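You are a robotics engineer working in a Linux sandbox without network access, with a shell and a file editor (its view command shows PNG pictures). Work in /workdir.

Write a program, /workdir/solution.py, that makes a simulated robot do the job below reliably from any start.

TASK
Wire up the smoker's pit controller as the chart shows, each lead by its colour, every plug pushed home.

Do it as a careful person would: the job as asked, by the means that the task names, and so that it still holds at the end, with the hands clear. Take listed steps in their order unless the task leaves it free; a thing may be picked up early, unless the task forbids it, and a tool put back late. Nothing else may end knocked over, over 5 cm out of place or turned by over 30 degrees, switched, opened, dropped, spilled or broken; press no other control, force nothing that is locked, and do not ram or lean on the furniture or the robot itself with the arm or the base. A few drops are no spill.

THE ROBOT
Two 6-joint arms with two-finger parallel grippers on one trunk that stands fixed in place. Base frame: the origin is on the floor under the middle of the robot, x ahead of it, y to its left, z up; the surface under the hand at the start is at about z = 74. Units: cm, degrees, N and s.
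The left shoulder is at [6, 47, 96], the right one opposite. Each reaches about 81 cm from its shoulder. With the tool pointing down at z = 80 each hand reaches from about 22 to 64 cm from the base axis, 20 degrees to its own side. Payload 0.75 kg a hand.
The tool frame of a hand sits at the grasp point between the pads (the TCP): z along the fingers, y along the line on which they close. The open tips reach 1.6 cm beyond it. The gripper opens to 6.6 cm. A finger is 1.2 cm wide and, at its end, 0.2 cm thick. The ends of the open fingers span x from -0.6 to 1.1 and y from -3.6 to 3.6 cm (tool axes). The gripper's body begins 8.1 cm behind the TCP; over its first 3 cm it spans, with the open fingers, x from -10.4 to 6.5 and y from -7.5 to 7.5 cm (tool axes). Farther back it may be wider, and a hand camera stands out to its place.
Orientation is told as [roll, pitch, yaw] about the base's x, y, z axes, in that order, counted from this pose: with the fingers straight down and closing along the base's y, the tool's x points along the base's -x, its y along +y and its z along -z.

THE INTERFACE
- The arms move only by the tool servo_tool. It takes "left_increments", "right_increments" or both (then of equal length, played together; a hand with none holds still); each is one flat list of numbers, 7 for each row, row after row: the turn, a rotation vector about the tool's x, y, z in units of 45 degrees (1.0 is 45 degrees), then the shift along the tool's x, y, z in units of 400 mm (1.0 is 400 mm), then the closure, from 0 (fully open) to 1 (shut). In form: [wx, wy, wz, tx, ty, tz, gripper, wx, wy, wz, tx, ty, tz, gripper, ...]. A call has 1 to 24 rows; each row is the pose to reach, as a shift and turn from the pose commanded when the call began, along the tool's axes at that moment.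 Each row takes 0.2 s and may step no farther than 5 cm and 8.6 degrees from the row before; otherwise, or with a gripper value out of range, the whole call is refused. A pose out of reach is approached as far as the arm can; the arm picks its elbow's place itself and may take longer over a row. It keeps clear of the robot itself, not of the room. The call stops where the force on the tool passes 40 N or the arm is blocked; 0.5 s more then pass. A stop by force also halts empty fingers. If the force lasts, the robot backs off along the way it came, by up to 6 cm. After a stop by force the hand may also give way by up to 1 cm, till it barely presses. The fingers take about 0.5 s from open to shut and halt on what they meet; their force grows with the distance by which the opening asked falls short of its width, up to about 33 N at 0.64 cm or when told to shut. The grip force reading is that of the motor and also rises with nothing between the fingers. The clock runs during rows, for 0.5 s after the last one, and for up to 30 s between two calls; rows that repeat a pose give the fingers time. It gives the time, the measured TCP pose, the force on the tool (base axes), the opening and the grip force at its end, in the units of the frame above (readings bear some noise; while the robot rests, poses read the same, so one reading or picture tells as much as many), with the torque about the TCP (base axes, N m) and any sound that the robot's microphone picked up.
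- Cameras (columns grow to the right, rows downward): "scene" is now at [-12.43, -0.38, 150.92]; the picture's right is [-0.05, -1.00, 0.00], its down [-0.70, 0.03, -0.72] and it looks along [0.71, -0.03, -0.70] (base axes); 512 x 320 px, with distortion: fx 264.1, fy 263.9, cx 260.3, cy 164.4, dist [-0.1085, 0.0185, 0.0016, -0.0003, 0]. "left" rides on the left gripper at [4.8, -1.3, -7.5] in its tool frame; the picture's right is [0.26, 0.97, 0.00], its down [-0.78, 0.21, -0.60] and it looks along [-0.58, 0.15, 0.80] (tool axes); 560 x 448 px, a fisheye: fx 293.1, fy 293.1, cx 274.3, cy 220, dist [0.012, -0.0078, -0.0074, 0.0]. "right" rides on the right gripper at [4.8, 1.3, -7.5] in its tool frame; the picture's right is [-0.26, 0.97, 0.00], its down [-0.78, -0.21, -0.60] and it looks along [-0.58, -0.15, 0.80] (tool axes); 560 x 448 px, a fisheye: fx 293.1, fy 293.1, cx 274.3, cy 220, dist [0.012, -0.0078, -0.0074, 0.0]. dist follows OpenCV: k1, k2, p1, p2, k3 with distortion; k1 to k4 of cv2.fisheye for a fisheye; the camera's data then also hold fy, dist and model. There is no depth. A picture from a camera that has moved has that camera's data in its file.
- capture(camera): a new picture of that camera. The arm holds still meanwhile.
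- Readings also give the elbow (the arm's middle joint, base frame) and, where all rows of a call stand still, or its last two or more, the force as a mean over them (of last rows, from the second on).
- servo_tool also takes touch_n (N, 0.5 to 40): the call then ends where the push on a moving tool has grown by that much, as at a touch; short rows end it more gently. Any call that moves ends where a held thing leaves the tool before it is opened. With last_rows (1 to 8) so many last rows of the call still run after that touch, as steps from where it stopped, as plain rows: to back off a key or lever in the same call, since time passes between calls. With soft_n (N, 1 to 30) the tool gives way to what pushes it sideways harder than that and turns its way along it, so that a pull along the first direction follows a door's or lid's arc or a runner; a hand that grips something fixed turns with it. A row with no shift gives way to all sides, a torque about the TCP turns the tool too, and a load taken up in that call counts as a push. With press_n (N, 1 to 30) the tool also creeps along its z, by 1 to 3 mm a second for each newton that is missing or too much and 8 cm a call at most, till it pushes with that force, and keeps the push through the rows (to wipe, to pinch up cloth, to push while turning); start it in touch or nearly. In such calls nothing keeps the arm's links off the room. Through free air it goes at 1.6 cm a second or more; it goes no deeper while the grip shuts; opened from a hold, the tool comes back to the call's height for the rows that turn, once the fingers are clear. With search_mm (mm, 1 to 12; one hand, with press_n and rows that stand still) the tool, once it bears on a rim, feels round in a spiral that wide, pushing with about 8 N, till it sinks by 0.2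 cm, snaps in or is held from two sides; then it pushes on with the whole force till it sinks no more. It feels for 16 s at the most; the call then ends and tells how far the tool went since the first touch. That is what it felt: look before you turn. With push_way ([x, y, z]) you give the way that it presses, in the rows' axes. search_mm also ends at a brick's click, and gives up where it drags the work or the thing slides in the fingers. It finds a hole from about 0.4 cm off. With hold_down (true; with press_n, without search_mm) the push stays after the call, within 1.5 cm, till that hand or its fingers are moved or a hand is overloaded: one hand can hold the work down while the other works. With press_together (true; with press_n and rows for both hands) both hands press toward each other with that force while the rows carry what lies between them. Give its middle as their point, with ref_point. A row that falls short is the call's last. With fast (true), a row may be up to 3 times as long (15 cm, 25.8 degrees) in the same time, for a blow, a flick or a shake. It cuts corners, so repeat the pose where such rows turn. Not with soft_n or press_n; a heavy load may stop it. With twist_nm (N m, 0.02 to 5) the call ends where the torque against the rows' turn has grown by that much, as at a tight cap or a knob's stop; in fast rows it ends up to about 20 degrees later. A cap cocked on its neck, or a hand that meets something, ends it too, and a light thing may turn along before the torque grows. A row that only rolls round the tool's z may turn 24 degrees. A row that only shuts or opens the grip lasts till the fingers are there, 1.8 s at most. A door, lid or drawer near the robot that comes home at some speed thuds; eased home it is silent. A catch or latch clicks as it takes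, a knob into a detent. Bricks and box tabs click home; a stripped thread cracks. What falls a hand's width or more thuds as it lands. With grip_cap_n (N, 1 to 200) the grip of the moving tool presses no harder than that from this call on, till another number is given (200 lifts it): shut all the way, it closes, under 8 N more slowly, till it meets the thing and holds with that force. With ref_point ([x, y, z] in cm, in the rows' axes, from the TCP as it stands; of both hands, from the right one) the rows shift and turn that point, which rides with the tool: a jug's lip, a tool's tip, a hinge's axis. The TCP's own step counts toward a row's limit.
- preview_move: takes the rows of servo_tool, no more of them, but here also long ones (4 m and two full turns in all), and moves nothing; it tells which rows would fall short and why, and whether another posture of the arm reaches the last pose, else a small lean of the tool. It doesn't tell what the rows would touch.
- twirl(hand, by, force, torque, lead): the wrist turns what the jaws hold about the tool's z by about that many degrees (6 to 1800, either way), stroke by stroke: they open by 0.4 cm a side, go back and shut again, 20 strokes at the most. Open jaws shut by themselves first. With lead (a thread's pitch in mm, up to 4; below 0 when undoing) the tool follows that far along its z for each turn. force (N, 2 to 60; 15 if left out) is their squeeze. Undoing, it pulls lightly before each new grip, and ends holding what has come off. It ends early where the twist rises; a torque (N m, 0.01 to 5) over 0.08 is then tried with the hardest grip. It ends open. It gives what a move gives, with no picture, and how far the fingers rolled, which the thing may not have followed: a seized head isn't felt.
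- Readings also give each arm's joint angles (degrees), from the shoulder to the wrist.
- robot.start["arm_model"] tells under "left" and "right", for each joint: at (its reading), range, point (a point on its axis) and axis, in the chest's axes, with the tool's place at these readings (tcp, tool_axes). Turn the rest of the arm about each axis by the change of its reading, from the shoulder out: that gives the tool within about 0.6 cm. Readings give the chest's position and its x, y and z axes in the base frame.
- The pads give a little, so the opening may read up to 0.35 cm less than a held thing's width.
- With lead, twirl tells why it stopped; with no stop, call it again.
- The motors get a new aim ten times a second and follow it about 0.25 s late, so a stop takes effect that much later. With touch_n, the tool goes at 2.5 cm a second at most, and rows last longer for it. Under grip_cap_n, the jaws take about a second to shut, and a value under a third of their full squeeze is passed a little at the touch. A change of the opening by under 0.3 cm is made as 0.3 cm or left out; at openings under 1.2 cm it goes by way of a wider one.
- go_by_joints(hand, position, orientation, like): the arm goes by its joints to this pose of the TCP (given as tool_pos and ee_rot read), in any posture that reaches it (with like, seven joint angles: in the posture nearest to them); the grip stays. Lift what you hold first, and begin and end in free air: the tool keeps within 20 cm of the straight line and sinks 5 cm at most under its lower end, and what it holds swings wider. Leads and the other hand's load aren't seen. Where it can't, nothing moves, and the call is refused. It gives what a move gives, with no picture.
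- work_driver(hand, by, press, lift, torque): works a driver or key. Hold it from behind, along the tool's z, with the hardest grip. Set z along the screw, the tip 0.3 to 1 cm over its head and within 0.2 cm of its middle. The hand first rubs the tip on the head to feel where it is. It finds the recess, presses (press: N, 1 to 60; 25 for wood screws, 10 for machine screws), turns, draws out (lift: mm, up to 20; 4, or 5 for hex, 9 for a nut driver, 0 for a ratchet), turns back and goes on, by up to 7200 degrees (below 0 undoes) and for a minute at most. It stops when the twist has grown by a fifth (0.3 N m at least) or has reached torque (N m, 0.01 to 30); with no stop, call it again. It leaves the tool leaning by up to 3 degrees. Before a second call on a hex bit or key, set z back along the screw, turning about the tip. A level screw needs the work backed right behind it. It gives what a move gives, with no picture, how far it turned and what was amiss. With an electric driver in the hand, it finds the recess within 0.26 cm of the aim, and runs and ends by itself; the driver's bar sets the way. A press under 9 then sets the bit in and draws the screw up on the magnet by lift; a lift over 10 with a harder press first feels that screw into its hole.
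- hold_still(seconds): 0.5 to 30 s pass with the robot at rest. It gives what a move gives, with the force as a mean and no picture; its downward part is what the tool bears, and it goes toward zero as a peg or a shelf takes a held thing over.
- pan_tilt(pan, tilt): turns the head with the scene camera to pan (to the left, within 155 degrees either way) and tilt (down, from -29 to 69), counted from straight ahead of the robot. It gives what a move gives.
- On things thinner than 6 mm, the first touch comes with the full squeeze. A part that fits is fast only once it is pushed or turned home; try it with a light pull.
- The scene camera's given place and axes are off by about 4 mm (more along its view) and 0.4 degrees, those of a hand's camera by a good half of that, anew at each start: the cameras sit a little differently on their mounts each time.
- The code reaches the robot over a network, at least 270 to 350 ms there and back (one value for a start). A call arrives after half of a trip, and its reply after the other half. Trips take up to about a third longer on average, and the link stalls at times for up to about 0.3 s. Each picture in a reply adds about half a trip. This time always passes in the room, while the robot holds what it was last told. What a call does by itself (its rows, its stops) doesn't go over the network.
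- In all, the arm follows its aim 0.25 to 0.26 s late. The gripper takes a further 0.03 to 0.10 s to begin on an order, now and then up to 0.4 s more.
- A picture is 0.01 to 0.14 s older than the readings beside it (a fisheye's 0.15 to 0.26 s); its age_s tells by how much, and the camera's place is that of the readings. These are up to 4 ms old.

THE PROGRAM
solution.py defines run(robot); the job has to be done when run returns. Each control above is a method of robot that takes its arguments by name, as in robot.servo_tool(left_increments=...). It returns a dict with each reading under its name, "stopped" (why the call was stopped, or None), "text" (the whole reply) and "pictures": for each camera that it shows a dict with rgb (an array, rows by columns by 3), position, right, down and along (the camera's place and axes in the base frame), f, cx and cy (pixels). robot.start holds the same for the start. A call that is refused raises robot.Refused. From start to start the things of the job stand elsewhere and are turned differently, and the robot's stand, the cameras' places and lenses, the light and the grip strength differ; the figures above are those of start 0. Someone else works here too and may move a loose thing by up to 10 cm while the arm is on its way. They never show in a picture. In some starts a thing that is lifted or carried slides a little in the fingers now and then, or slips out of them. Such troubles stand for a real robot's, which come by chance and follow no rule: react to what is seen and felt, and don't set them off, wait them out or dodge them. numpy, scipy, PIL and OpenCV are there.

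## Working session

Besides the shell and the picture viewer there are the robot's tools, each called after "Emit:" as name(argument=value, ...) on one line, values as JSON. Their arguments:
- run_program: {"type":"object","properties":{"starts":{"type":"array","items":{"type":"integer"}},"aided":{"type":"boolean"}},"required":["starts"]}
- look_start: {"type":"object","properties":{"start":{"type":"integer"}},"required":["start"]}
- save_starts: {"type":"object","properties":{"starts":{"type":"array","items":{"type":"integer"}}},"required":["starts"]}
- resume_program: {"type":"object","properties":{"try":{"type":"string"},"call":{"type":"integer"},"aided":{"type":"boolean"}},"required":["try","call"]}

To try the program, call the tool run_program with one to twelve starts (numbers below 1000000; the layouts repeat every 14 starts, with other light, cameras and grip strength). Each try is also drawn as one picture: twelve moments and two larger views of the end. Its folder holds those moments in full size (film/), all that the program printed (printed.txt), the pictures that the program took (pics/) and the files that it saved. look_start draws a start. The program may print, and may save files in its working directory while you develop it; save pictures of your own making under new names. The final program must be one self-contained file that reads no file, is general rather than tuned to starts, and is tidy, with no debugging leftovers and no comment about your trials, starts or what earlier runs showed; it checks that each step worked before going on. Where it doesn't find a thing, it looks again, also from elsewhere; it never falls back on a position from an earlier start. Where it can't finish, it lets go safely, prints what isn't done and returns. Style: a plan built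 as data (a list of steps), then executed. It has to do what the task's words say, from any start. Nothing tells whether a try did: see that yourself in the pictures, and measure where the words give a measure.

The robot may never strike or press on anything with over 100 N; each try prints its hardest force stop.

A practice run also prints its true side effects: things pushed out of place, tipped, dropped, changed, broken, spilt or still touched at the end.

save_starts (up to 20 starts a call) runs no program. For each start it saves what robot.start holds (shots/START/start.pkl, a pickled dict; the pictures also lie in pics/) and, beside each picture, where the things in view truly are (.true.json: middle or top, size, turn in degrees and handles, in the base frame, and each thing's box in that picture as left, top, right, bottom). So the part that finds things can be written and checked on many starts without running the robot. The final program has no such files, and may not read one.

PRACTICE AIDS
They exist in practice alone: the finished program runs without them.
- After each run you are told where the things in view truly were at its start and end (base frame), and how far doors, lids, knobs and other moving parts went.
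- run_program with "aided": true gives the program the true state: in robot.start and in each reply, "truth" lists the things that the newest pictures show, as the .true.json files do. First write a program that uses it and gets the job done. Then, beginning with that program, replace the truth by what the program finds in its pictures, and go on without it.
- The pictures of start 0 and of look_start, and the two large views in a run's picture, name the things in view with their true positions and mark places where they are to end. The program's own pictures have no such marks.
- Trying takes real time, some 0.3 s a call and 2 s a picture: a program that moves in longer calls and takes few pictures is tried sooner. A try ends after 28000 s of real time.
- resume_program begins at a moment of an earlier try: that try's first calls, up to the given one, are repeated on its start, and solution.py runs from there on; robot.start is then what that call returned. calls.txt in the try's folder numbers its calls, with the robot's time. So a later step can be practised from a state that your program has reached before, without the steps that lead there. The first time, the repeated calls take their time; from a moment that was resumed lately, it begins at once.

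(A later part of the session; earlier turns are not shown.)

```bash
cd /workdir && sed -n 420,570p src/60_job.py; cat src/55_grip.py src/50_scene.py
```

```text
        """Plugs in the plug in the hand. Its lead is first drawn out from any plugged one that it could pull on."""
        colour, socket = hand.errand
        if not self.anchors(colour) and any((middle_y(colour) - middle_y(other)) * hand.side > 25
                                            and self.contact(colour, other, 1.25) > 0.2 for other in self.loops):
            self.tow(hand, 20)
        self.bring(hand, *(before_socket(colour, socket, away, (0, up)) @ inverse(hand.held) for away, up in ((11, 2), (4.5, 1))))
        self.insert(hand)

    def gap_at(self, colour, socket):
        """How far a plug of this colour stands out of the socket, or None if none is seen there."""
        if socket not in self.served:
            return None
        home, (hand, grip) = in_socket(colour, socket), self.served[socket]
        hand.closure = 1 - (BODY_WIDTH[colour] + 1.2) / FULL_OPENING
        for shift in ([0, 0, -5], [0, 2 * hand.side, -8], [0, -2 * hand.side, -8]):
            self.travel(hand, home @ grip @ pose(shift))
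            view = hand.look()
            plug, fit = max((fit_plug([view], colour, pose([-out, 0, 0]) @ home, spread, (9, 6, 4, 2)) for out, spread in
                             ((0, [0.4, 0.03, 0.03, 10, 1, 1]), (0.8, [0.4, 0.05, 0.06, 10, 2, 2]))),
                            key=lambda result: len(result[1].matched))
            if view.located and fit.share > (0.3 if colour == "black" else 0.4) and fit.expected > 15:
                return home[0, 3] - plug[0, 3]
        return None

    def inspect(self, colour, socket):
        """Looks whether a plug is still home, more strictly if one has been heard to pop out. Gives its gap."""
        gap, pops = self.gap_at(colour, socket), self.seated.pop(socket, None)
        if pops is not None and gap is not None and gap < (0.55 if pops == self.pops else 0.25):
            self.seated[socket] = self.pops
        return gap

    def take_hold(self, colour, socket, gap):
        """Grips the plug that has just been seen to stand out of a socket by `gap`, and gives the hand."""
        hand, grip = self.served[socket]
        tool = pose([-gap, 0, 0]) @ in_socket(colour, socket) @ grip
        hand.move(tool @ pose([0, 0, -4]), speed=1.5)
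        hand.creep(*(tool @ pose([0, 0, -back]) for back in (3, 2, 1.2, 0.5, 0, 0)))
        hand.set_fingers(0)
        hand.held = hand.gripped = inverse(grip)
        hand.errand = Errand(colour, socket)
        return hand

    def plug_in(self, colour, socket):
        """Sees to it that a plug of this colour is home in the socket."""
        for tries_left in range(5, -1, -1):
            gap = self.inspect(colour, socket)
            if socket in self.seated:
                return
            if not tries_left:
                raise Trouble(f"the {colour} lead could not be plugged into {socket}")
            if gap is None:
                self.attempt(Job.deliver, self.fetch(colour, socket))
            else:
                self.attempt(Job.press_in, self.take_hold(colour, socket, gap))

    def press_in(self, hand):
        """Pushes in a plug that stands out. If it sticks, it is pulled out, to be picked up anew."""
        if not self.push_home(hand):
            self.withdraw(hand)
            raise Trouble(f"the {hand.errand.colour} plug does not snap into {hand.errand.socket}")

    def lay_out(self, colour, socket):
        """Lifts a lead clear by the plug that is home in `socket`, so that its loose end comes down in the open."""
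        gap = self.inspect(colour, socket)
        if socket in self.seated:
            hand = self.take_hold(colour, socket, gap)
            del self.seated[socket]
            self.withdraw(hand)
            high = max((pose([-14, y, 43]) @ inverse(hand.held) for y in range(-40, 41, 4)),
                       key=lambda tool: min(hand.ease(tool), hand.ease(raised(tool, -27)), 0.4) - 0.01 * abs(tool[1, 3] - middle_y(colour)))
            hand.move(pose([-8, 0, 2]) @ hand.tool, raised(high, -27), high, speed=1.5)
            self.deliver(hand)

    # the steps of the plan

    def part(self, left_lead, right_lead):
        """Pulls two leads apart by their outer plugs if they are twisted together, and plugs those in."""
        if len(self.ready) == 2 and self.contact(left_lead, right_lead, 0.75) > 4:
            for colour, outer in ((left_lead, max), (right_lead, min)):
                hand = self.fetch(colour, outer(CHART[colour], key=SOCKET_Y.get))
                hand.move(pose([0, 10 * hand.side, 2]) @ hand.tool, speed=1.5)
            for hand in self.ready:
                self.tow(hand, 16)
            for hand in self.ready:
                self.deliver(hand)

    def wire(self, colour):
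        """Plugs in both ends of a lead, first the one that has farther to go."""
        if not self.ready:
            raise Trouble(f"no hand is ready for the {colour} lead")
        if not self.anchors(colour):
            self.survey(*self.stations(colour)[0])
        for socket in sorted(CHART[colour], key=lambda name: (name not in self.seated, -abs(SOCKET_Y[name] - self.likely_y(colour)))):
            self.attempt(Job.plug_in, colour, socket)

    def check_wiring(self):
        """Looks at all plugs again and mends what is amiss, until a round finds nothing."""
        for rounds_left in range(4, -1, -1):
            for colour, socket in sorted(WIRING, key=lambda pair: SOCKET_Y[pair[1]]):
                self.attempt(Job.inspect, colour, socket)
            missing = [(colour, socket) for colour, socket in WIRING if socket not in self.seated]
            if not missing or not rounds_left or not self.ready:
                return
            for colour, socket in missing:
                if not self.attempt(Job.plug_in, colour, socket):
                    for other_end in self.seated.keys() & CHART[colour]:
                        if self.attempt(Job.lay_out, colour, other_end):
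                            self.attempt(Job.plug_in, colour, socket)

    def rest(self):
        for hand in self.hands.values():
            self.park(hand)

    def attempt(self, step, *details):
        """Runs a step and tells whether it worked. If not, the hands are left empty."""
        try:
            step(self, *details)
            return True
        except (Trouble, self.robot.Refused) as trouble:
            print(trouble)
        for hand, release in itertools.product(self.hands.values(), (self.put_away, self.let_go)):
            if hand.held is not None:
                with contextlib.suppress(Trouble, self.robot.Refused):
                    release(hand)
        return False


WIRING = [(colour, socket) for colour, sockets in CHART.items() for socket in sockets]
PLAN = [
    (Job.find_the_board,),
    (Job.calibrate, "left"),
    (Job.calibrate, "right"),
    (Job.part, "red", "blue"),
    (Job.wire, "blue"),
    (Job.wire, "red"),
    (Job.wire, "green"),
    (Job.wire, "yellow"),
    (Job.wire, "black"),
    (Job.check_wiring,),
    (Job.rest,),
]


def run(robot):
    job = Job(robot)
    for step, *details in PLAN:
        job.attempt(step, *details)
    for colour, socket in WIRING:
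        if socket not in job.seated:
            print(f"Not done: no {colour} plug is home in {socket}")

# ---------------------------------------------------------------- ways to hold a plug

PITCHES = range(14, 43, 4)
HOVER = pose([-2.4, 0, -4])     # from the tool's pose at a plug to the one from which that plug is measured
PLUGGED_LENGTH = BODY_LENGTH + BOOT_LENGTH

# Where along a plug it is gripped, how high over the table the fingers then end, and how thick the part is.
Hold = collections.namedtuple("Hold", "along height thickness")
Way = collections.namedtuple("Way", "ease hand pitch")
# A plug in a hand: its colour and the socket that it is meant for.
Errand = collections.namedtuple("Errand", "colour socket")


def holds_on(colour):
    """The usual hold on a plug, and others for when that one fails: the last ones are on its boot and its cord."""
    width = BODY_WIDTH[colour]
    return [Hold(0, 0.35, width), Hold(0.4, 0.7, width), Hold(-0.7, 0.5, width), Hold(-1.5, 0.35, 1), Hold(-2.8, 0.2, 0.5)]


@functools.cache
def grip_pose(pitch, turn=0, height=0.35):
    """The tool's pose in the frame of a lying plug: its fingers lean back by `pitch` and end `height` over the table."""
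    axes = tool_axes(pitch=-pitch)
    heel = np.array([-0.35, 0, height - BODY_HEIGHT / 2])
    return pose(axes=angles(yaw=turn)) @ pose(heel - axes @ FINGER_HEEL, axes)


def squared(colour, plug):
    """The frame by which a plug is gripped. It follows the plug's roll only in part: shutting the fingers does the rest."""
    period = 90 if BODY_WIDTH[colour] == BODY_HEIGHT else 180
    roll = (roll_of(plug) + period / 2) % period - period / 2
    return pose(plug[:3, 3], angles(np.clip(roll, -18, 18), tilt(plug), heading(plug)))


def laid_flat(plug):
    return lying(*plug[:2, 3], heading(plug))


def over_table(tool):
    """The tool's pose, raised if its open fingers would touch the table."""
    lowest = carry(tool, FINGER_HEEL + [[x, y, 0] for x in (-1, 0) for y in (-1.3, 1.3)])[:, 2].min()
    return raised(tool, max(0, TABLE + 0.2 - lowest))


def clear_of_table(colour, tool, held):
    """The tool's pose, raised until neither the gripper nor the plug in it is below the table."""
    ends = carry(tool @ held, [tip_of(colour), [-BODY_LENGTH / 2 - BOOT_LENGTH, 0, 0]])
    body = carry(tool, GRIPPER[GRIPPER[:, 2] < -6])
    return raised(tool, max(0, LYING_HEIGHT - ends[:, 2].min(), TABLE + 0.7 - body[:, 2].min()))


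def tip_of(colour):
    return np.array([BODY_LENGTH / 2 + PIN_LENGTH[colour], 0, 0])


def before_socket(colour, socket, gap, offset=(0, 0)):
    """The pose of a plug whose tip is `gap` short of the socket's plate."""
    return pose([-gap, SOCKET_Y[socket] + offset[0], offset[1]] - tip_of(colour))


def in_socket(colour, socket):
    return before_socket(colour, socket, -PIN_LENGTH[colour])


def ease_at(hand, tool, plugged=(), slack=0.0):
    """The arm's ease in a pose, unless the gripper would meet the table, a case or the plug in one of these sockets."""
    x, y, z = carry(tool, GRIPPER).T
    blocks = [(0, *case) for case in CASES]
    blocks += [(-PLUGGED_LENGTH - 0.3, SOCKET_Y[name] - 1.2, SOCKET_Y[name] + 1.2, 1) for name in plugged]
    if z[GRIPPER[:, 2] < -6].min() < TABLE + 1 or any(
            ((x > front + slack) & (y > low - 0.5) & (y < high + 0.5) & (z < top - slack)).any()
            for front, low, high, top in blocks):
        return -9
    return hand.ease(tool)


def ease_of_plugging(hand, colour, socket, grip, slack=0.0):
    return min(ease_at(hand, in_socket(colour, socket) @ grip, slack=slack), hand.ease(before_socket(colour, socket, 4) @ grip))


def ways_into(hands, colour, socket):
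    """The ways in which a plug can be brought into this socket."""
    eases = [(ease_of_plugging(hand, colour, socket, grip_pose(pitch)), hand, pitch) for hand in hands for pitch in PITCHES]
    return [Way(ease - 0.02 * abs(pitch - 30), hand, pitch) for ease, hand, pitch in eases if ease > 0]


def aloft(tool):
    """The nearest pose to this one from which the gripper can move sideways freely."""
    back = min(0, -8 - tool[0, 3])
    x, _, z = carry(tool, GRIPPER).T
    return pose([back, 0, max(0, 5 - tool[2, 3], *(11 - z[x + back > -1.5]))]) @ tool

# ---------------------------------------------------------------- the head camera

def find_board(view):
    """The board's x, y and yaw in the base frame, by its row of white plates, or None."""
    step = 0.2
    xs, ys = np.arange(40, 68, step), np.arange(-56, 56, step)
    white = np.log(top_view(view, view.rgb.min(-1), xs, ys, SOCKET_HEIGHT)[0] + 40)
    white = cv2.GaussianBlur(white, (0, 0), 0.6 / step) - cv2.GaussianBlur(white, (0, 0), 1.6 / step)
    best = (0.0, None)
    for yaw in np.arange(-10, 10.1, 0.5):
        layers = np.array([np.roll(white, tuple(-np.round(socket[:2] / step).astype(int)), (0, 1))
                           for socket in SOCKETS @ angles(yaw=yaw).T])
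        score = np.minimum(layers, 0.15).mean(0) * (np.abs(ys) < 20)
        row, column = np.unravel_index(np.argmax(score), score.shape)
        if score[row, column] > best[0]:
            best = (score[row, column], np.array([xs[row], ys[column], SOCKET_HEIGHT, yaw]))
    return best[1] if best[0] > 0.05 else None
```

```bash
cd /workdir && cat src/20_view.py src/30_plug.py
```

```text
# ---------------------------------------------------------------- pictures

class View:
    """One picture with its lens."""

    def __init__(self, picture):
        self.rgb = cv2.GaussianBlur(picture["rgb"].astype(np.float32), (0, 0), 0.7)
        self.size = np.array(self.rgb.shape[1::-1])
        self.focal = np.array([picture["f"], picture.get("fy", picture["f"])])
        self.centre = np.array([picture["cx"], picture["cy"]])
        self.dist = np.asarray(picture.get("dist", np.zeros(5)), float)
        self.fisheye = picture.get("model") == "fisheye"
        axes = np.column_stack([picture["right"], picture["down"], picture["along"]])
        self.camera = self.given = pose(picture["position"], squared_up(axes))
        self.hidden = np.zeros(self.rgb.shape[:2], np.uint8)

    def colours(self):
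        return colour_channels(self)

    def pixels(self, points):
        """Where points, given in the camera's frame, lie in the picture."""
        k = self.dist
        if self.fisheye:
            radius = np.hypot(points[..., 0], points[..., 1]) + 1e-9
            theta = np.minimum(np.arctan2(radius, points[..., 2]), 1.4)
            bent = theta * np.polyval([k[3], k[2], k[1], k[0], 1], theta ** 2)
            flat = points[..., :2] * (bent / radius)[..., None]
        else:
            x, y = points[..., 0] / points[..., 2], points[..., 1] / points[..., 2]
            r2 = x * x + y * y
            gain = np.polyval([k[4], k[1], k[0], 1], r2)
            flat = np.stack([x * gain + 2 * k[2] * x * y + k[3] * (r2 + 2 * x * x),
                             y * gain + 2 * k[3] * x * y + k[2] * (r2 + 2 * y * y)], -1)
        return flat * self.focal + self.centre

    def shows(self, uv, margin=3, hidden=None):
        """Which pixels lie within the picture and are not hidden."""
        inside = ((uv > margin) & (uv < self.size - 1 - margin)).all(-1)
        if self.fisheye:
            inside &= np.linalg.norm(uv - self.centre, axis=-1) < 1.03 * self.focal[0] - margin
        index = np.clip(np.round(uv).astype(int), 0, self.size - 1)
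        return inside & ((self.hidden if hidden is None else hidden)[index[..., 1], index[..., 0]] == 0)

    def shadow(self, corners):
        """The mask of a convex solid whose corners are given in the camera's frame."""
        corners = np.asarray(corners)
        rays = unit(corners)
        axis = unit(rays.mean(0))
        across = unit(np.cross(axis, [0, 1, 0]))
        flat = rays @ np.column_stack([across, np.cross(axis, across)]) / np.maximum(rays @ axis, 0.05)[:, None]
        ring = corners[cv2.convexHull(flat.astype(np.float32), returnPoints=False)[:, 0]]
        share = np.linspace(0, 1, 8, endpoint=False)[None, :, None]
        rim = ring[:, None] * (1 - share) + np.roll(ring, -1, 0)[:, None] * share
        mask = np.zeros_like(self.hidden)
        return cv2.fillPoly(mask, [np.round(self.pixels(rim.reshape(-1, 3))).astype(np.int32)], 1)


def top_view(view, image, xs, ys, z):
    """An image of the view as laid on the level plane at height z, with rows along xs and columns along ys."""
    x, y = np.meshgrid(xs, ys, indexing="ij")
    uv = view.pixels(carry(inverse(view.camera), np.stack([x, y, np.full_like(x, z)], -1))).astype(np.float32)
    return cv2.remap(image, uv[..., 0], uv[..., 1], cv2.INTER_LINEAR), view.shows(uv)


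class Outline:
    """Points on the edges of a thing. Across each, its channel rises towards `rise`."""

    def __init__(self):
        self.rows = np.zeros((0, 11))

    def line(self, a, b, rise, count, channel=0, noise=0.5):
        a, b = np.array(a, float), np.array(b, float)
        points = a + np.outer((np.arange(count) + 0.5) / count, b - a)
        rest = np.tile(np.r_[unit(b - a), rise, channel, noise], (count, 1))
        self.rows = np.vstack([self.rows, np.hstack([points, rest])])

    def panel(self, y0, y1, z0, z1, corner, counts, channel=0, sign=1):
        """A rectangle on the front of the board."""
        for z, way in ((z0, sign), (z1, -sign)):
            self.line([0, y0 + corner, z], [0, y1 - corner, z], [0, 0, way], counts[0], channel)
        for y, way in ((y0, sign), (y1, -sign)):
            self.line([0, y, z0 + corner], [0, y, z1 - corner], [0, way, 0], counts[1], channel)


# A thing in a view: `place` turns some numbers into its pose in the camera's frame, and `outline` turns that pose
# into the rows of an Outline. `hidden`, unless it is None, replaces the view's own mask.
Sight = collections.namedtuple("Sight", "view channels outline place hidden")


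def find_edges(sight, numbers, reach):
    """Looks across each outline point for its edge."""
    view, channels, hidden, seen = sight.view, sight.channels, sight.hidden, sight.place(numbers)
    rows = sight.outline(seen)
    uv = view.pixels(carry(seen, rows[:, :3]))
    along = unit(view.pixels(carry(seen, rows[:, :3] + 0.1 * rows[:, 3:6])) - uv)
    across = np.column_stack([-along[:, 1], along[:, 0]])
    rise = ((view.pixels(carry(seen, rows[:, :3] + 0.1 * rows[:, 6:9])) - uv) * across).sum(1)
    across *= np.sign(rise)[:, None]
    usable = view.shows(uv, 5, hidden) & (np.abs(rise) > 0.3)
    rows, uv, along, across = rows[usable], uv[usable], along[usable], across[usable]
    steps = np.arange(-reach - 2, reach + 2.1, 0.5)
    spread = np.outer(1.6 * rows[:, 10], [-2, -1, 0, 1, 2])
    grid = (uv[:, None, None] + steps[None, :, None, None] * across[:, None, None]
            + spread[:, None, :, None] * along[:, None, None])
    layer = np.broadcast_to(rows[:, 9, None, None], grid.shape[:3])
    profile = ndimage.map_coordinates(channels, [layer, grid[..., 1], grid[..., 0]], order=1, mode="nearest").mean(2)
    slope = profile[:, 6:] - profile[:, :-6]
    before, middle, after, steps = slope[:, :-2], slope[:, 1:-1], slope[:, 2:], steps[4:-4]
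    peaks = (middle > before) & (middle >= after) & (middle > 0.55)
    best = np.arange(len(uv)), np.argmax(peaks * np.minimum(middle, 1.5) * np.exp(-0.5 * (steps / reach) ** 2), 1)
    bend = np.minimum(before[best] - 2 * middle[best] + after[best], -1e-6)
    edge = uv + (steps[best[1]] + 0.25 * (before[best] - after[best]) / bend)[:, None] * across
    found = peaks[best] & view.shows(edge, 3, hidden)
    return rows[found], edge[found], across[found], len(rows)


class Fit:
    """Fits the numbers that place a thing to its edges in one sight or more.

    The numbers are expected near zero with the covariance `prior`.
    Blur may shift all edges inwards or outwards alike, by about `swell` pixels.
    """

    def __init__(self, sights, prior, reaches, start=None, swell=0.01):
        def misses(numbers):
            return numbers[-1] + np.concatenate([
                ((sight.view.pixels(carry(sight.place(numbers[:-1]), points[:, :3])) - edge) * across).sum(1)
                for sight, (points, edge, across, _) in zip(sights, edges)])

        firmness = block_diag(np.linalg.inv(prior), swell ** -2)
        values = np.r_[np.zeros(len(prior)) if start is None else start, 0.0]
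        for reach in reaches:
            edges = [find_edges(sight, values[:-1], reach) for sight in sights]
            rows, miss = np.vstack([found[0] for found in edges]), misses(values)
            slopes = np.column_stack([(misses(values + 0.01 * e) - miss) / 0.01 for e in np.eye(len(values))])
            for scale in (0.8, 0.5, 0.35, 0.35):
                weight = 1 / (1 + (miss / (scale * reach)) ** 2) ** 2 / (rows[:, 10] * max(1, reach / 3)) ** 2
                information = slopes.T @ (weight[:, None] * slopes) + firmness
                values = values - np.linalg.solve(information, slopes.T @ (weight * miss) + firmness @ values)
                miss = misses(values)
        self.values, self.covariance = values[:-1], np.linalg.inv(information)[:-1, :-1]
        self.matched, self.expected = rows[np.abs(miss) < 2.2 * rows[:, 10]], sum(found[3] for found in edges)
        self.share, self.score = len(self.matched) / max(self.expected, 1), 2 * len(self.matched) - self.expected


# ---------------------------------------------------------------- the board and the fingers

def board_outline():
    outline = Outline()
    for name, y in SOCKET_Y.items():
        outline.panel(y - PLATE, y + PLATE, -PLATE, PLATE, 0.25, (5, 5))
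        if name in CHART["blue"]:
            outline.panel(y - 0.64, y + 0.64, -0.45, 0.45, 0.15, (2, 1), sign=-1)
    outline.panel(-2.49, 9.11, 3.48, 6.95, 0.3, (14, 5), channel=1)
    for y in (-4.56, -6.55, -8.55):
        outline.panel(y - 0.85, y + 0.85, 4.18, 6.25, 0.3, (2, 2), channel=1)
    for low, high, _ in CASES:
        outline.line([0, low + 0.5, -3.13], [0, high - 0.5, -3.13], [0, 0, -1], int(high - low), 2, 1.0)
    outline.line([-0.53, -39.5, -4.37], [-0.53, 41, -4.37], [0, 0, 1], 64, 2, 1.0)
    return outline.rows


BOARD_OUTLINE = board_outline()
SOCKETS = np.array([[0, y, 0] for y in SOCKET_Y.values()])


def board_channels(view):
    """Channels in which the white plates, the display and the yellowish board stand out."""
    red, green, blue = np.moveaxis(view.rgb, -1, 0)
    return np.stack([view.rgb.min(-1) / 55, np.log(green + 10) / 0.35,
                     (2 * green - red - blue) / (red + green + blue + 20) / 0.05])


def finger_outline(opening):
    outline = Outline()
    for side in (1, -1):
        def at(x, y, z):
            return [x, side * (y + opening / 2), z]
        outline.line(at(-0.18, 0.0, 1.58), at(-2.15, 0.55, -3.96), [-1, 0, 0], 16)
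        outline.line(at(0.82, 0.27, 1.57), at(1.45, 1.53, -1.48), [1, side, 0], 10)
        outline.line(at(0.0, 0.0, 1.635), at(0.65, 0.02, 1.655), [0, -0.3 * side, 1], 3)
    return outline.rows


# A finger as convex parts in the tool's frame, y counted outwards from the pad.
FINGER_PARTS = [
    np.array([[-0.16, 0, 1.63], [0.81, 0, 1.66], [0.78, 0.2, 1.75], [-3.0, 0.78, -6.4], [2.0, 0.6, -5.0],
              [1.9, 2.4, -3.6], [-3.0, 2.6, -6.4]]),
    np.array([[x, y, z] for y in (0.8, 2.7) for x, z in ((2.0, -3.7), (2.7, -4.6), (2.5, -5.5), (1.2, -7.6), (-3.0, -7.6))]),
]
FINGER_HEEL = np.array([0.81, 0.0, 1.68])


def finger_mask(view, mount, opening, sides, margin):
    mask = np.zeros_like(view.hidden)
    for side in sides:
        for part in FINGER_PARTS:
            mask |= view.shadow(carry(inverse(mount), (part + [0, opening / 2, 0]) * [1, side, 1]))
    return cv2.dilate(mask, np.ones((2 * margin + 1, 2 * margin + 1), np.uint8))


# ---------------------------------------------------------------- plugs in pictures

# Tints are log(red / green) and log(green / blue). A lead's channel rises from 0 to 1 between
# the two shares given of the way from the table's tint to the lead's.
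WOOD_TINT = np.array([0.25, 0.28])
LEAD_TINTS = {
    "red": ((1.06, 0.12), 0.15, 0.9),
    "yellow": ((0.2, 1.1), 0.35, 0.95),
    "green": ((-0.64, 0.55), 0.2, 0.9),
    "blue": ((-0.43, -0.53), 0.35, 0.9),
    "black": ((0.04, 0.01), 0.25, 0.85),
}
CELL = 0.15
PLUG_SCORE, CLEAR_SCORE = 0.36, 0.5


def rounded_box(length, width, height, radius):
    ways = np.array([[a, b, c] for a in (0, 1) for b in (0, 1) for c in (0, 1) if a + b + c], float)
    corner = np.array([length, width, height]) / 2 - radius + radius * unit(ways)
    return np.vstack([corner * [a, b, c] for a in (-1, 1) for b in (-1, 1) for c in (-1, 1)])


@functools.cache
def plug_parts(colour):
    """The body, the boot and the first bit of cord of a plug, as convex solids."""
    ring = np.radians(np.arange(0, 360, 22.5))
    boot = [[x, radius * np.cos(a), radius * np.sin(a)] for a in ring
            for x, radius in ((-BODY_LENGTH / 2, 0.47), (-BODY_LENGTH / 2 - BOOT_LENGTH, 0.32))]
    cord = [[x, 0.23 * np.cos(a), 0.23 * np.sin(a)] for a in ring for x in (-2.1, -3.2)]
    return rounded_box(BODY_LENGTH, BODY_WIDTH[colour], BODY_HEIGHT, BODY_ROUNDING), np.array(boot), np.array(cord)


def plug_outline(view, colour, seen):
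    """The silhouette of a plug that has the pose `seen` in the camera's frame."""
    outline = Outline()
    parts = plug_parts(colour)
    towards = unit(seen[:3, 3])
    across = unit(np.cross(towards, [0, 1, 0]))
    axes = np.column_stack([across, np.cross(towards, across), towards])

    def flat(points):
        local = carry(seen, points) @ axes
        return (view.focal[0] * local[:, :2] / local[:, 2:]).astype(np.float32)

    rims = [cv2.convexHull(flat(part)) for part in parts]
    for index, part in enumerate(parts[:2]):
        first, corners = len(outline.rows), flat(part)
        ring = cv2.convexHull(corners, returnPoints=False)[:, 0]
        for a, b in zip(ring, np.roll(ring, -1)):
            count = int(np.linalg.norm(corners[a] - corners[b]) / 2.5 + 0.3)
            if count:
                normal = unit(np.cross(part[b] - part[a], part[a] - inverse(seen)[:3, 3]))
                outline.line(part[a], part[b], normal * np.sign(normal @ (part.mean(0) - part[a])), count, 0, 0.6)
        if len(outline.rows) > first:
            free = [all(cv2.pointPolygonTest(rim, tuple(map(float, point)), True) < -1.5
                        for other, rim in enumerate(rims) if other != index)
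                    for point in flat(outline.rows[first:, :3])]
            outline.rows = np.vstack([outline.rows[:first], outline.rows[first:][free]])
    return outline.rows


def colour_channels(view):
    """For each lead a channel that is about 1 on that lead and about 0 on the table and on the other leads."""
    logs = np.log(view.rgb + 12)
    tint = logs[..., :2] - logs[..., 1:]
    level, (red, green, blue) = view.rgb.max(-1), np.moveaxis(view.rgb, -1, 0)
    grid = np.arange(-20, -2, 0.5), np.arange(-12, 12, 0.5) + view.camera[1, 3]
    samples, shown = top_view(view, np.dstack([tint, level]), *grid, TABLE)
    wood = np.median(samples[shown], 0) if shown.sum() > 50 else np.r_[WOOD_TINT, 160]
    tint = tint - np.clip(wood[:2], WOOD_TINT - 0.1, WOOD_TINT + 0.1)
    channels = {}
    for colour, (lead, low, high) in LEAD_TINTS.items():
        way = lead - WOOD_TINT
        along, aside = tint @ way / (way @ way), np.abs(tint @ unit(way[::-1] * [-1, 1]))
        channel = np.clip((along - low) / (high - low), 0, 1) * np.clip(2.5 - aside / (0.1 + 0.12 * way @ way), 0, 1)
        if colour == "black":
            channel *= np.clip(4 - 1.8 * along, 0, 1) * np.clip(2.6 - 2.6 * level / max(wood[2], 120), 0, 1)
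        if colour == "yellow":      # It turns pale in strong light.
            channel = np.maximum(channel, np.clip((green - blue - np.abs(red - green) - 35) / 40, 0, 1))
        channels[colour] = channel.astype(np.float32)
    return channels


def fit_plug(views, colour, expected, spread, reaches, hidden=None):
    """Fits a plug near the pose `expected`; `spread` is the doubt about that pose, along and about the plug's axes."""
    def sight(view):
        seen = inverse(view.camera) @ expected
        return Sight(view, 2.2 * view.colours[colour][None], lambda at: plug_outline(view, colour, at),
                     lambda six: seen @ motion(six), hidden)

    fit = Fit([sight(view) for view in views], np.diag(np.square(spread)), reaches, swell=0.5)
    return expected @ motion(fit.values), fit


def lying(x, y, yaw):
    return pose([x, y, LYING_HEIGHT], angles(yaw=yaw))


def plug_pattern(colour, plug, eye, size):
    """Weights that add up to 1 on a plug's shape, as seen from `eye` and laid on the table, and to -1 around it."""
    shape = np.zeros((size, size), np.uint8)
    for part in plug_parts(colour):
        points = carry(plug, part)
        flat = eye + (points - eye) * (eye[2] - LYING_HEIGHT) / (eye[2] - points[:, 2:])
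        cells = 16 * ((flat[:, 1::-1] - plug[1::-1, 3]) / CELL + size // 2)
        cv2.fillConvexPoly(shape, cv2.convexHull(np.round(cells).astype(np.int32)), 1, shift=4)
    around = cv2.dilate(shape, cv2.getStructuringElement(cv2.MORPH_ELLIPSE, (9, 9))) - shape
    return (shape / shape.sum() - around / around.sum()).astype(np.float32)


def find_plugs(view, colour, least_in_view=0.96):
    """The plugs of this colour, taken as lying flat on the table: (score, pose), the clearest first."""
    eye = view.camera[:3, 3]
    reach = 4 + 1.3 * (eye[2] - TABLE)
    xs = np.arange(max(eye[0] - reach, -36), min(eye[0] + 1.5 * reach, -0.6), CELL)
    ys = np.arange(max(eye[1] - reach, -64), min(eye[1] + reach, 64), CELL)
    lead, shown = top_view(view, view.colours[colour], xs, ys, LYING_HEIGHT)
    size, slack = 51, 7
    rim = size // 2 + slack
    lead, shown = np.pad(lead * shown, rim), np.pad(shown, rim)
    thick = cv2.GaussianBlur(lead, (0, 0), 0.45 / CELL)
    peaks = np.argwhere((thick > 0.42) & (thick == ndimage.maximum_filter(thick, int(2 / CELL))))
    found = []
    for row, column in sorted(peaks, key=lambda peak: -thick[tuple(peak)])[:8]:
        window = np.s_[row - rim:row + rim + 1, column - rim:column + rim + 1]
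        x, y = xs[0] + (row - rim) * CELL, ys[0] + (column - rim) * CELL
        best = (0, None, 0)
        for yaw in range(-180, 180, 12):
            pattern = plug_pattern(colour, lying(x, y, yaw), eye, size)
            scores = cv2.matchTemplate(lead[window], pattern, cv2.TM_CCORR)
            i, j = np.unravel_index(np.argmax(scores), scores.shape)
            if scores[i, j] > best[0]:
                either_way = (pattern > 0) | (pattern[::-1, ::-1] > 0)
                in_view = shown[window][i:i + size, j:j + size][either_way].mean()
                best = (scores[i, j], lying(x + (i - slack) * CELL, y + (j - slack) * CELL, yaw), in_view)
        if best[0] > PLUG_SCORE and best[2] > least_in_view:
            found.append(best[:2])
    return distinct(found)


def distinct(found):
    """Keeps the clearest of the finds that lie at the same place."""
    kept = []
    for score, plug in sorted(found, key=lambda find: -find[0]):
        if all(distance(plug, other) > 1.6 for _, other in kept):
            kept.append((score, plug))
    return kept


def measure_plug(views, colour, rough):
    """The pose of a plug on the table from close views. Its cord may hold it on its nose or on an edge.

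    `rough` is its pose as found in the first view, taken as lying flat.
    """
    flat, best = fit_plug(views, colour, rough, [0.4, 0.4, 0.05, 1, 1, 6], (10, 6, 4, 2))
    plug = lying(*flat[:2, 3], heading(flat))
    if best.share > 0.88:
        return plug
    eye, score = views[0].camera[:3, 3], best.score + 0.12 * best.expected
    for height, nose_down in ((0.2, 0), (0.7, 12), (1.3, 28), (2.0, 45), (2.6, 15)):
        middle = rough[:3, 3] + (eye - rough[:3, 3]) * height / (eye[2] - LYING_HEIGHT)
        for roll, turn in ((0, 0), (45, 0), (0, 40), (0, -40), (0, 180)):
            guess = pose(middle, angles(roll, nose_down, heading(rough) + turn))
            other, fit = fit_plug(views, colour, guess, [0.6, 0.5, 0.5, 20, 12, 20], (14, 9, 6, 4, 2))
            if fit.score > score and other[2, 3] > LYING_HEIGHT - 0.3:
                plug, score = other, fit.score
    return plug
```

```bash
cd /workdir && cat dev_hooks.py dev_job.py build.sh; ls
```

```text
# ---- development hooks
import pickle, time as _time
np.set_printoptions(suppress=True, precision=2, linewidth=200)
DEV=dict(log=[],calls=[],truth={},n=0)
_f=open('dbg.txt','w')
def dbg(*a):
    print(*a,file=_f,flush=True)
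class Spy:
    def __init__(s,r): s._r=r; s.calls=0; s.t=0
    def __getattr__(s,k):
        v=getattr(s._r,k)
        if k in('start','Refused'): return v
        def f(**kw):
            o=v(**kw); s.calls+=1; DEV['n']=s.calls
            if 'time' in o: s.t=o['time']; DEV['calls'].append((s.calls,k,kw,{a:b for a,b in o.items() if a not in('pictures','truth','arm_model')}))
            if 'truth' in o: DEV['truth']=o['truth']
            if k=='capture': DEV['pic']=o['pictures'][kw['camera']]
            extra=[l for l in o['text'].split('\n') if not l.startswith(('time:','left_','right_','chest','head pan','taken','left joints','right joints','stops so far'))]
            if extra: dbg('   #%d'%s.calls,extra)
            return o
        return f
def tool_str(T):
    from scipy.spatial.transform import Rotation as Rot
    return '%s %s'%(T[:3,3].round(2),Rot.from_matrix(T[:3,:3]@np.diag([-1.,1,-1])).as_euler('xyz',degrees=True).round(1))
def plug_str(T):
    from scipy.spatial.transform import Rotation as Rot
    return '%s %s'%(T[:3,3].round(2),Rot.from_matrix(T[:3,:3]).as_euler('xyz',degrees=True).round(1))
def true_plugs(colour):
    T=DEV['truth']; T=T['things'] if isinstance(T,dict) else T
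    return [t for t in T if t['name']==colour+' plug']
def snap(hand,tag,**kw):
    DEV['log'].append(dict(n=DEV['n'],tag=tag,pic=DEV['pic'],truth=DEV['truth'],hand=hand.name,mount=hand.mount,tool=hand.tool,opening=hand.opening,state=hand.state,doubt=hand.doubt,joints=hand.joints,**kw))
_look=Hand.look
def look(self,*a,**k):
    t0=self.tool; v=_look(self,*a,**k)
    dbg('  #%d look %s %s jump %s'%(DEV['n'],self.name,'' if v.located else 'LOST',difference(t0,self.tool)))
    snap(self,'look'); return v
Hand.look=look
def dump(): pickle.dump(DEV['log'],open('log.pkl','wb')); pickle.dump(DEV['calls'],open('calls.pkl','wb'))

NAMES=[s[0].__name__ for s in PLAN]
def true_near(hand,colour,P,r=4):
    if not DEV['truth']: return None
    B=hand.board_of(hand.state);p=carry(B,P[:3,3]);T=true_plugs(colour)
    if not T: return None
    t=min(T,key=lambda t:np.linalg.norm(t['centre']-p))
    return 'true %s %.0f tilt %s mine %s'%(t['centre'],wrapped(t['yaw']+90),90-t['tilt'],p.round(1).tolist())
def show(a):
    if isinstance(a,Hand): return a.name+('' if a.held is None else ':%s:%s'%a.errand[:2])
    if isinstance(a,np.ndarray) and a.shape==(4,4): return plug_str(a)
    if isinstance(a,Hold): return 'hold%.1f'%a.along
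    if isinstance(a,(list,tuple)): return '['+' '.join(show(x) for x in a[:4])+']' if len(a)<5 else '[..]'
    if isinstance(a,View): return 'view'
    if isinstance(a,float): return '%.2f'%a
    return str(a)
def trace(cls,name,args=True):
    f=getattr(cls,name); static=isinstance(cls.__dict__[name],staticmethod)
    def g(*a,**k):
        t0=_time.process_time()
        if args: dbg('#%d t=%.0f %s(%s)'%(DEV['n'],DEV['spy'].t,name,', '.join(show(x) for x in (a if static else a[1:]))))
        try: r=f(*a,**k)
        except Trouble as e: dbg('   !! %s: %s'%(name,e)); raise
        if r is not None and not isinstance(r,View): dbg('   -> %s %s'%(name,show(r)))
        return r
    setattr(cls,name,staticmethod(g) if static else g)
for n in 'calibrate survey locate examine pick lift lay_down insert plug_in gap_at push_home let_go take_hold put_away withdraw tow check_wiring part lay_out'.split():
    if hasattr(Job,n): trace(Job,n)
for n in 'choose watch_plug'.split(): trace(Job,n,False)
_fp=fit_plug
def fit_plug(view,colour,expected,spread,reaches,hidden=None):
    P,f=_fp(view,colour,expected,spread,reaches,hidden)
    if DEV.get('quiet'): return P,f
    dbg('     fit',colour,f.values,'%d/%d'%(len(f.matched),f.expected),plug_str(P),true_near(DEV['hand'],colour,P))
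    DEV['log'][-1].setdefault('fits',[]).append((colour,P,expected))
    return P,f
_mp=measure_plug
def measure_plug(views,colour,rough):
    DEV['quiet']=1;P=_mp(views,colour,rough);DEV['quiet']=0
    f=_fp(views,colour,P,[.01]*6,(2,))[1]
    dbg('     measured',colour,'%d/%d'%(len(f.matched),f.expected),plug_str(P),true_near(DEV['hand'],colour,P))
    DEV['log'][-1].setdefault('fits',[]).append((colour,P,rough));DEV['log'][-2].setdefault('fits',[]).append((colour,P,rough))
    return P
_read=Hand.read
def read(self,reply):
    DEV['hand']=self;_read(self,reply);self.torque=np.array(reply[self.name+'_torque'])
Hand.read=read
_lean=Hand.lean
def lean(self,point,forces):
    _lean(self,point,forces);c,s=self.errand;held=self.held
    dbg('     #%d lean'%DEV['n'],forces[-1][0],'F',self.force,'T',self.torque,'tip',carry(self.tool@held,tip_of(c))-[0,SOCKET_Y[s],0],dict(+self.heard) or '','STOP' if self.stopped else '')
Hand.lean=lean
def creep(self,*goals):
    for goal in goals:
        self.move(goal,speed=0.6);dbg('     #%d creep err'%DEV['n'],carry(self.tool,FINGER_HEEL)-carry(goal,FINGER_HEEL),'F',self.force,'T',self.torque,'trim',self.trim[:3])
Hand.creep=creep
_ct=Job.contact
def contact(self,*a):
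    r=_ct(self,*a);dbg('   contact',a,r);return r
Job.contact=contact
_sf=Hand.set_fingers
def set_fingers(self,o):
    _sf(self,o);dbg('     #%d fingers %.1f -> %.2f'%(DEV['n'],o,self.opening),'F',self.force,'q',self.joints.round())
Hand.set_fingers=set_fingers
PLAN=[(getattr(Job,n),*s[1:]) for n,s in zip(NAMES,PLAN)]
_run=run
def run(robot):
    robot=DEV['spy']=Spy(robot)
    try: _run(robot)
    finally:
        dump();dbg('END t=%.0f calls=%d cpu=%.0f'%(robot.t,robot.calls,_time.process_time()))
_cr=Job.crossed
def crossed(self,plug):
    r=_cr(self,plug);dbg('   crossed',r);return r
Job.crossed=crossed
#!/bin/bash
cd /workdir; cat src/*.py "$@" > solution.py; python3 -m py_compile solution.py
__pycache__
an1.py
an10.py
an11.py
an12.py
an13.py
an14.py
an15.py
an16.py
an17.py
an18.py
an19.py
an2.py
an20.py
an21.py
an22.py
an23.py
an24.py
an25.py
an26.py
an27.py
an28.py
an3.py
an4.py
an5.py
an6.py
an7.py
an8.py
an9.py
ba0.py
ba1.pkl
ba1.py
ba2.pkl
ba2.py
build.sh
dev.py
dev_hooks.py
dev_job.py
dev_lift.py
dev_resume.py
dev_test.py
exp1.py
exp2.py
exp3.py
exp4.py
exp5.py
exp_lib.py
fin.py
fing0.py
fing1.pkl
fing1.py
full.sh
geo.py
kin.py
lib0.py
lp.py
mkres.py
mont.py
mv.py
ortho.py
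pics
plot.py
plugfit0.py
pushes.py
pv.py
runs
shots
show.py
sm.py
solution.py
src
start0
stops.py
sv.py
t1.py
t10.py
t2.py
t3.py
t4.py
t5.py
t6.py
t7.py
t8.py
t9.py
tr.sh
trk.py
v
zoom.py
```

```bash
cd /workdir && cat an27.py fin.py stops.py sm.py; python3 an27.py 018 | head -80; ls runs | tail -30
```

```text
import sys,re,glob
for d in sorted(glob.glob('runs/%s*'%sys.argv[1]),key=lambda s:int(s.split('start')[1])):
    G={};cur=None
    for l in open(d+'/dbg.txt'):
        m=re.match(r'#(\d+) t=\d+ gap_at\((\w+), (.*)\)',l)
        if m: cur=m[2][:3]+' '+m[3];n=m[1]
        m=re.match(r'\s+-> gap_at (\S+)',l)
        if m: G.setdefault(cur,[]).append('%s@%s'%(m[1],n))
    for k,g in G.items():
        if max(float(x.split('@')[0]) for x in g)>=.15: print(d.split('start')[1],k,g)
"""fin.py RUN : last gap seen at each socket, pops heard after the last snap"""
import sys,re,glob
for d in sorted(glob.glob('runs/%s*'%sys.argv[1]),key=lambda s:int(s.split('start')[1])):
    G={};cur=None;last=None
    for l in open(d+'/dbg.txt'):
        m=re.match(r'#(\d+) t=\d+ gap_at\((\w+), (.*)\)',l)
        if m: cur=m[3];G[cur]=(None,int(m[1]))
        m=re.match(r'\s+-> gap_at (\S+)',l)
        if m: G[cur]=(float(m[1]),G[cur][1])
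        if 'heard' in l: last=re.search(r'heard: ([^\']*)',l)[1]
    print(d.split('start')[1],' '.join('%s'%(g[0],) for s,g in sorted(G.items())),'| blower at',G['blower FAN'][1],'| last sound',last,'|',open(d+'/printed.txt').read().count('Not done'))
import pickle,sys,glob,re
for d in sorted(glob.glob('runs/%s*'%sys.argv[1]),key=lambda s:int(s.split('start')[1])):
    C=pickle.load(open(d+'/calls.pkl','rb'));txt=open(d+'/dbg.txt').read()
    heads=[(int(m[1]),m[2]) for m in re.finditer(r'^#(\d+) t=\d+ (\w+\([^\[\n]*)',txt,re.M)]
    for n,k,kw,o in C:
        odd=[l for l in o['text'].split('\n') if re.search('short|clear|reach|block',l)]
        if o.get('stopped') or odd:
            h=list(kw)[0].split('_')[0]
            print(d[-2:],n,[x for m,x in heads if m<n][-1][:34],h,o.get(h+'_tool_pos'),o.get(h+'_ee_rot'),o.get(h+'_force'),re.findall(r'\d+ N',str(o['stopped'])),odd and odd[0][:90])
"""sm.py RUNPREFIX : one line per plug_in that handled something"""
import sys,re,glob
for d in sorted(glob.glob('runs/%s*'%sys.argv[1]),key=lambda s:int(s.split('start')[1])):
    out=[];cur=None
    for l in open(d+'/dbg.txt'):
        m=re.match(r'#(\d+) t=(\d+) (\w+)\((.*)',l)
        if m:
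            k=m[3]
            if k=='plug_in':
                c,s=m[4].rstrip(')\n').split(', ');cur=[c[:3]+('C' if 'contr' in s else 'D')+'#'+m[1]+':'];out.append(cur)
            elif k in('part','lay_out'): cur=[k.upper()+'#'+m[1]+':'];out.append(cur)
            elif k=='check_wiring': out.append(['||',''])
            elif cur is not None and k in('locate','examine','pick','lay_down','insert','take_hold','tow'): cur.append({'locate':'l','examine':'h','pick':'p','lay_down':'d','insert':'i','take_hold':'T','tow':'w'}[k])
        elif cur is not None:
            if '-> push_home' in l: cur.append('+' if 'True' in l else '-')
            if 'sticks in' in l and '!! insert' in l: cur.append('=')
            if 'crossed True' in l: cur.append('^')
            if '!! watch' in l: cur.append('~')
            if 'heard' in l and 'pop' in l: cur.append('(POP)')
            if 'heard' in l and 'thud' in l: cur.append('(thud)')
            if '!!' in l and 'plug_in' not in l and 'watch' not in l and 'push_home' not in l: cur.append('!')
    print(d.split('start')[1],' '.join(''.join(c) for c in out if len(c)>1))
112 red controller POWER ['0.05@201', '0.06@842', '0.04@876', '0.15@1266']
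112 bla controller FAN ['0.08@792', '0.17@840', '0.24@1259']
114 red battery OUT ['-0.03@156', '0.26@594']
118 blu damper MOTOR ['-0.04@83', '0.29@591']
119 gre hub MEAT ['0.50@278', '-0.01@294', '-0.02@522']
124 red controller POWER ['0.17@232', '0.20@617']
124 yel hub PIT ['0.52@505', '0.11@520', '0.11@621']
125 yel controller PIT ['0.16@387', '0.15@532']
014_start35
014_start36
014_start37
014_start39
014_start41
015_start42
015_start44
015_start45
015_start46
015_start47
015_start48
015_start51
015_start52
015_start54
015_start56
015_start65
015_start70
017_start45
018_start112
018_start113
018_start114
018_start115
018_start116
018_start117
018_start118
018_start119
018_start121
018_start122
018_start124
018_start125
```

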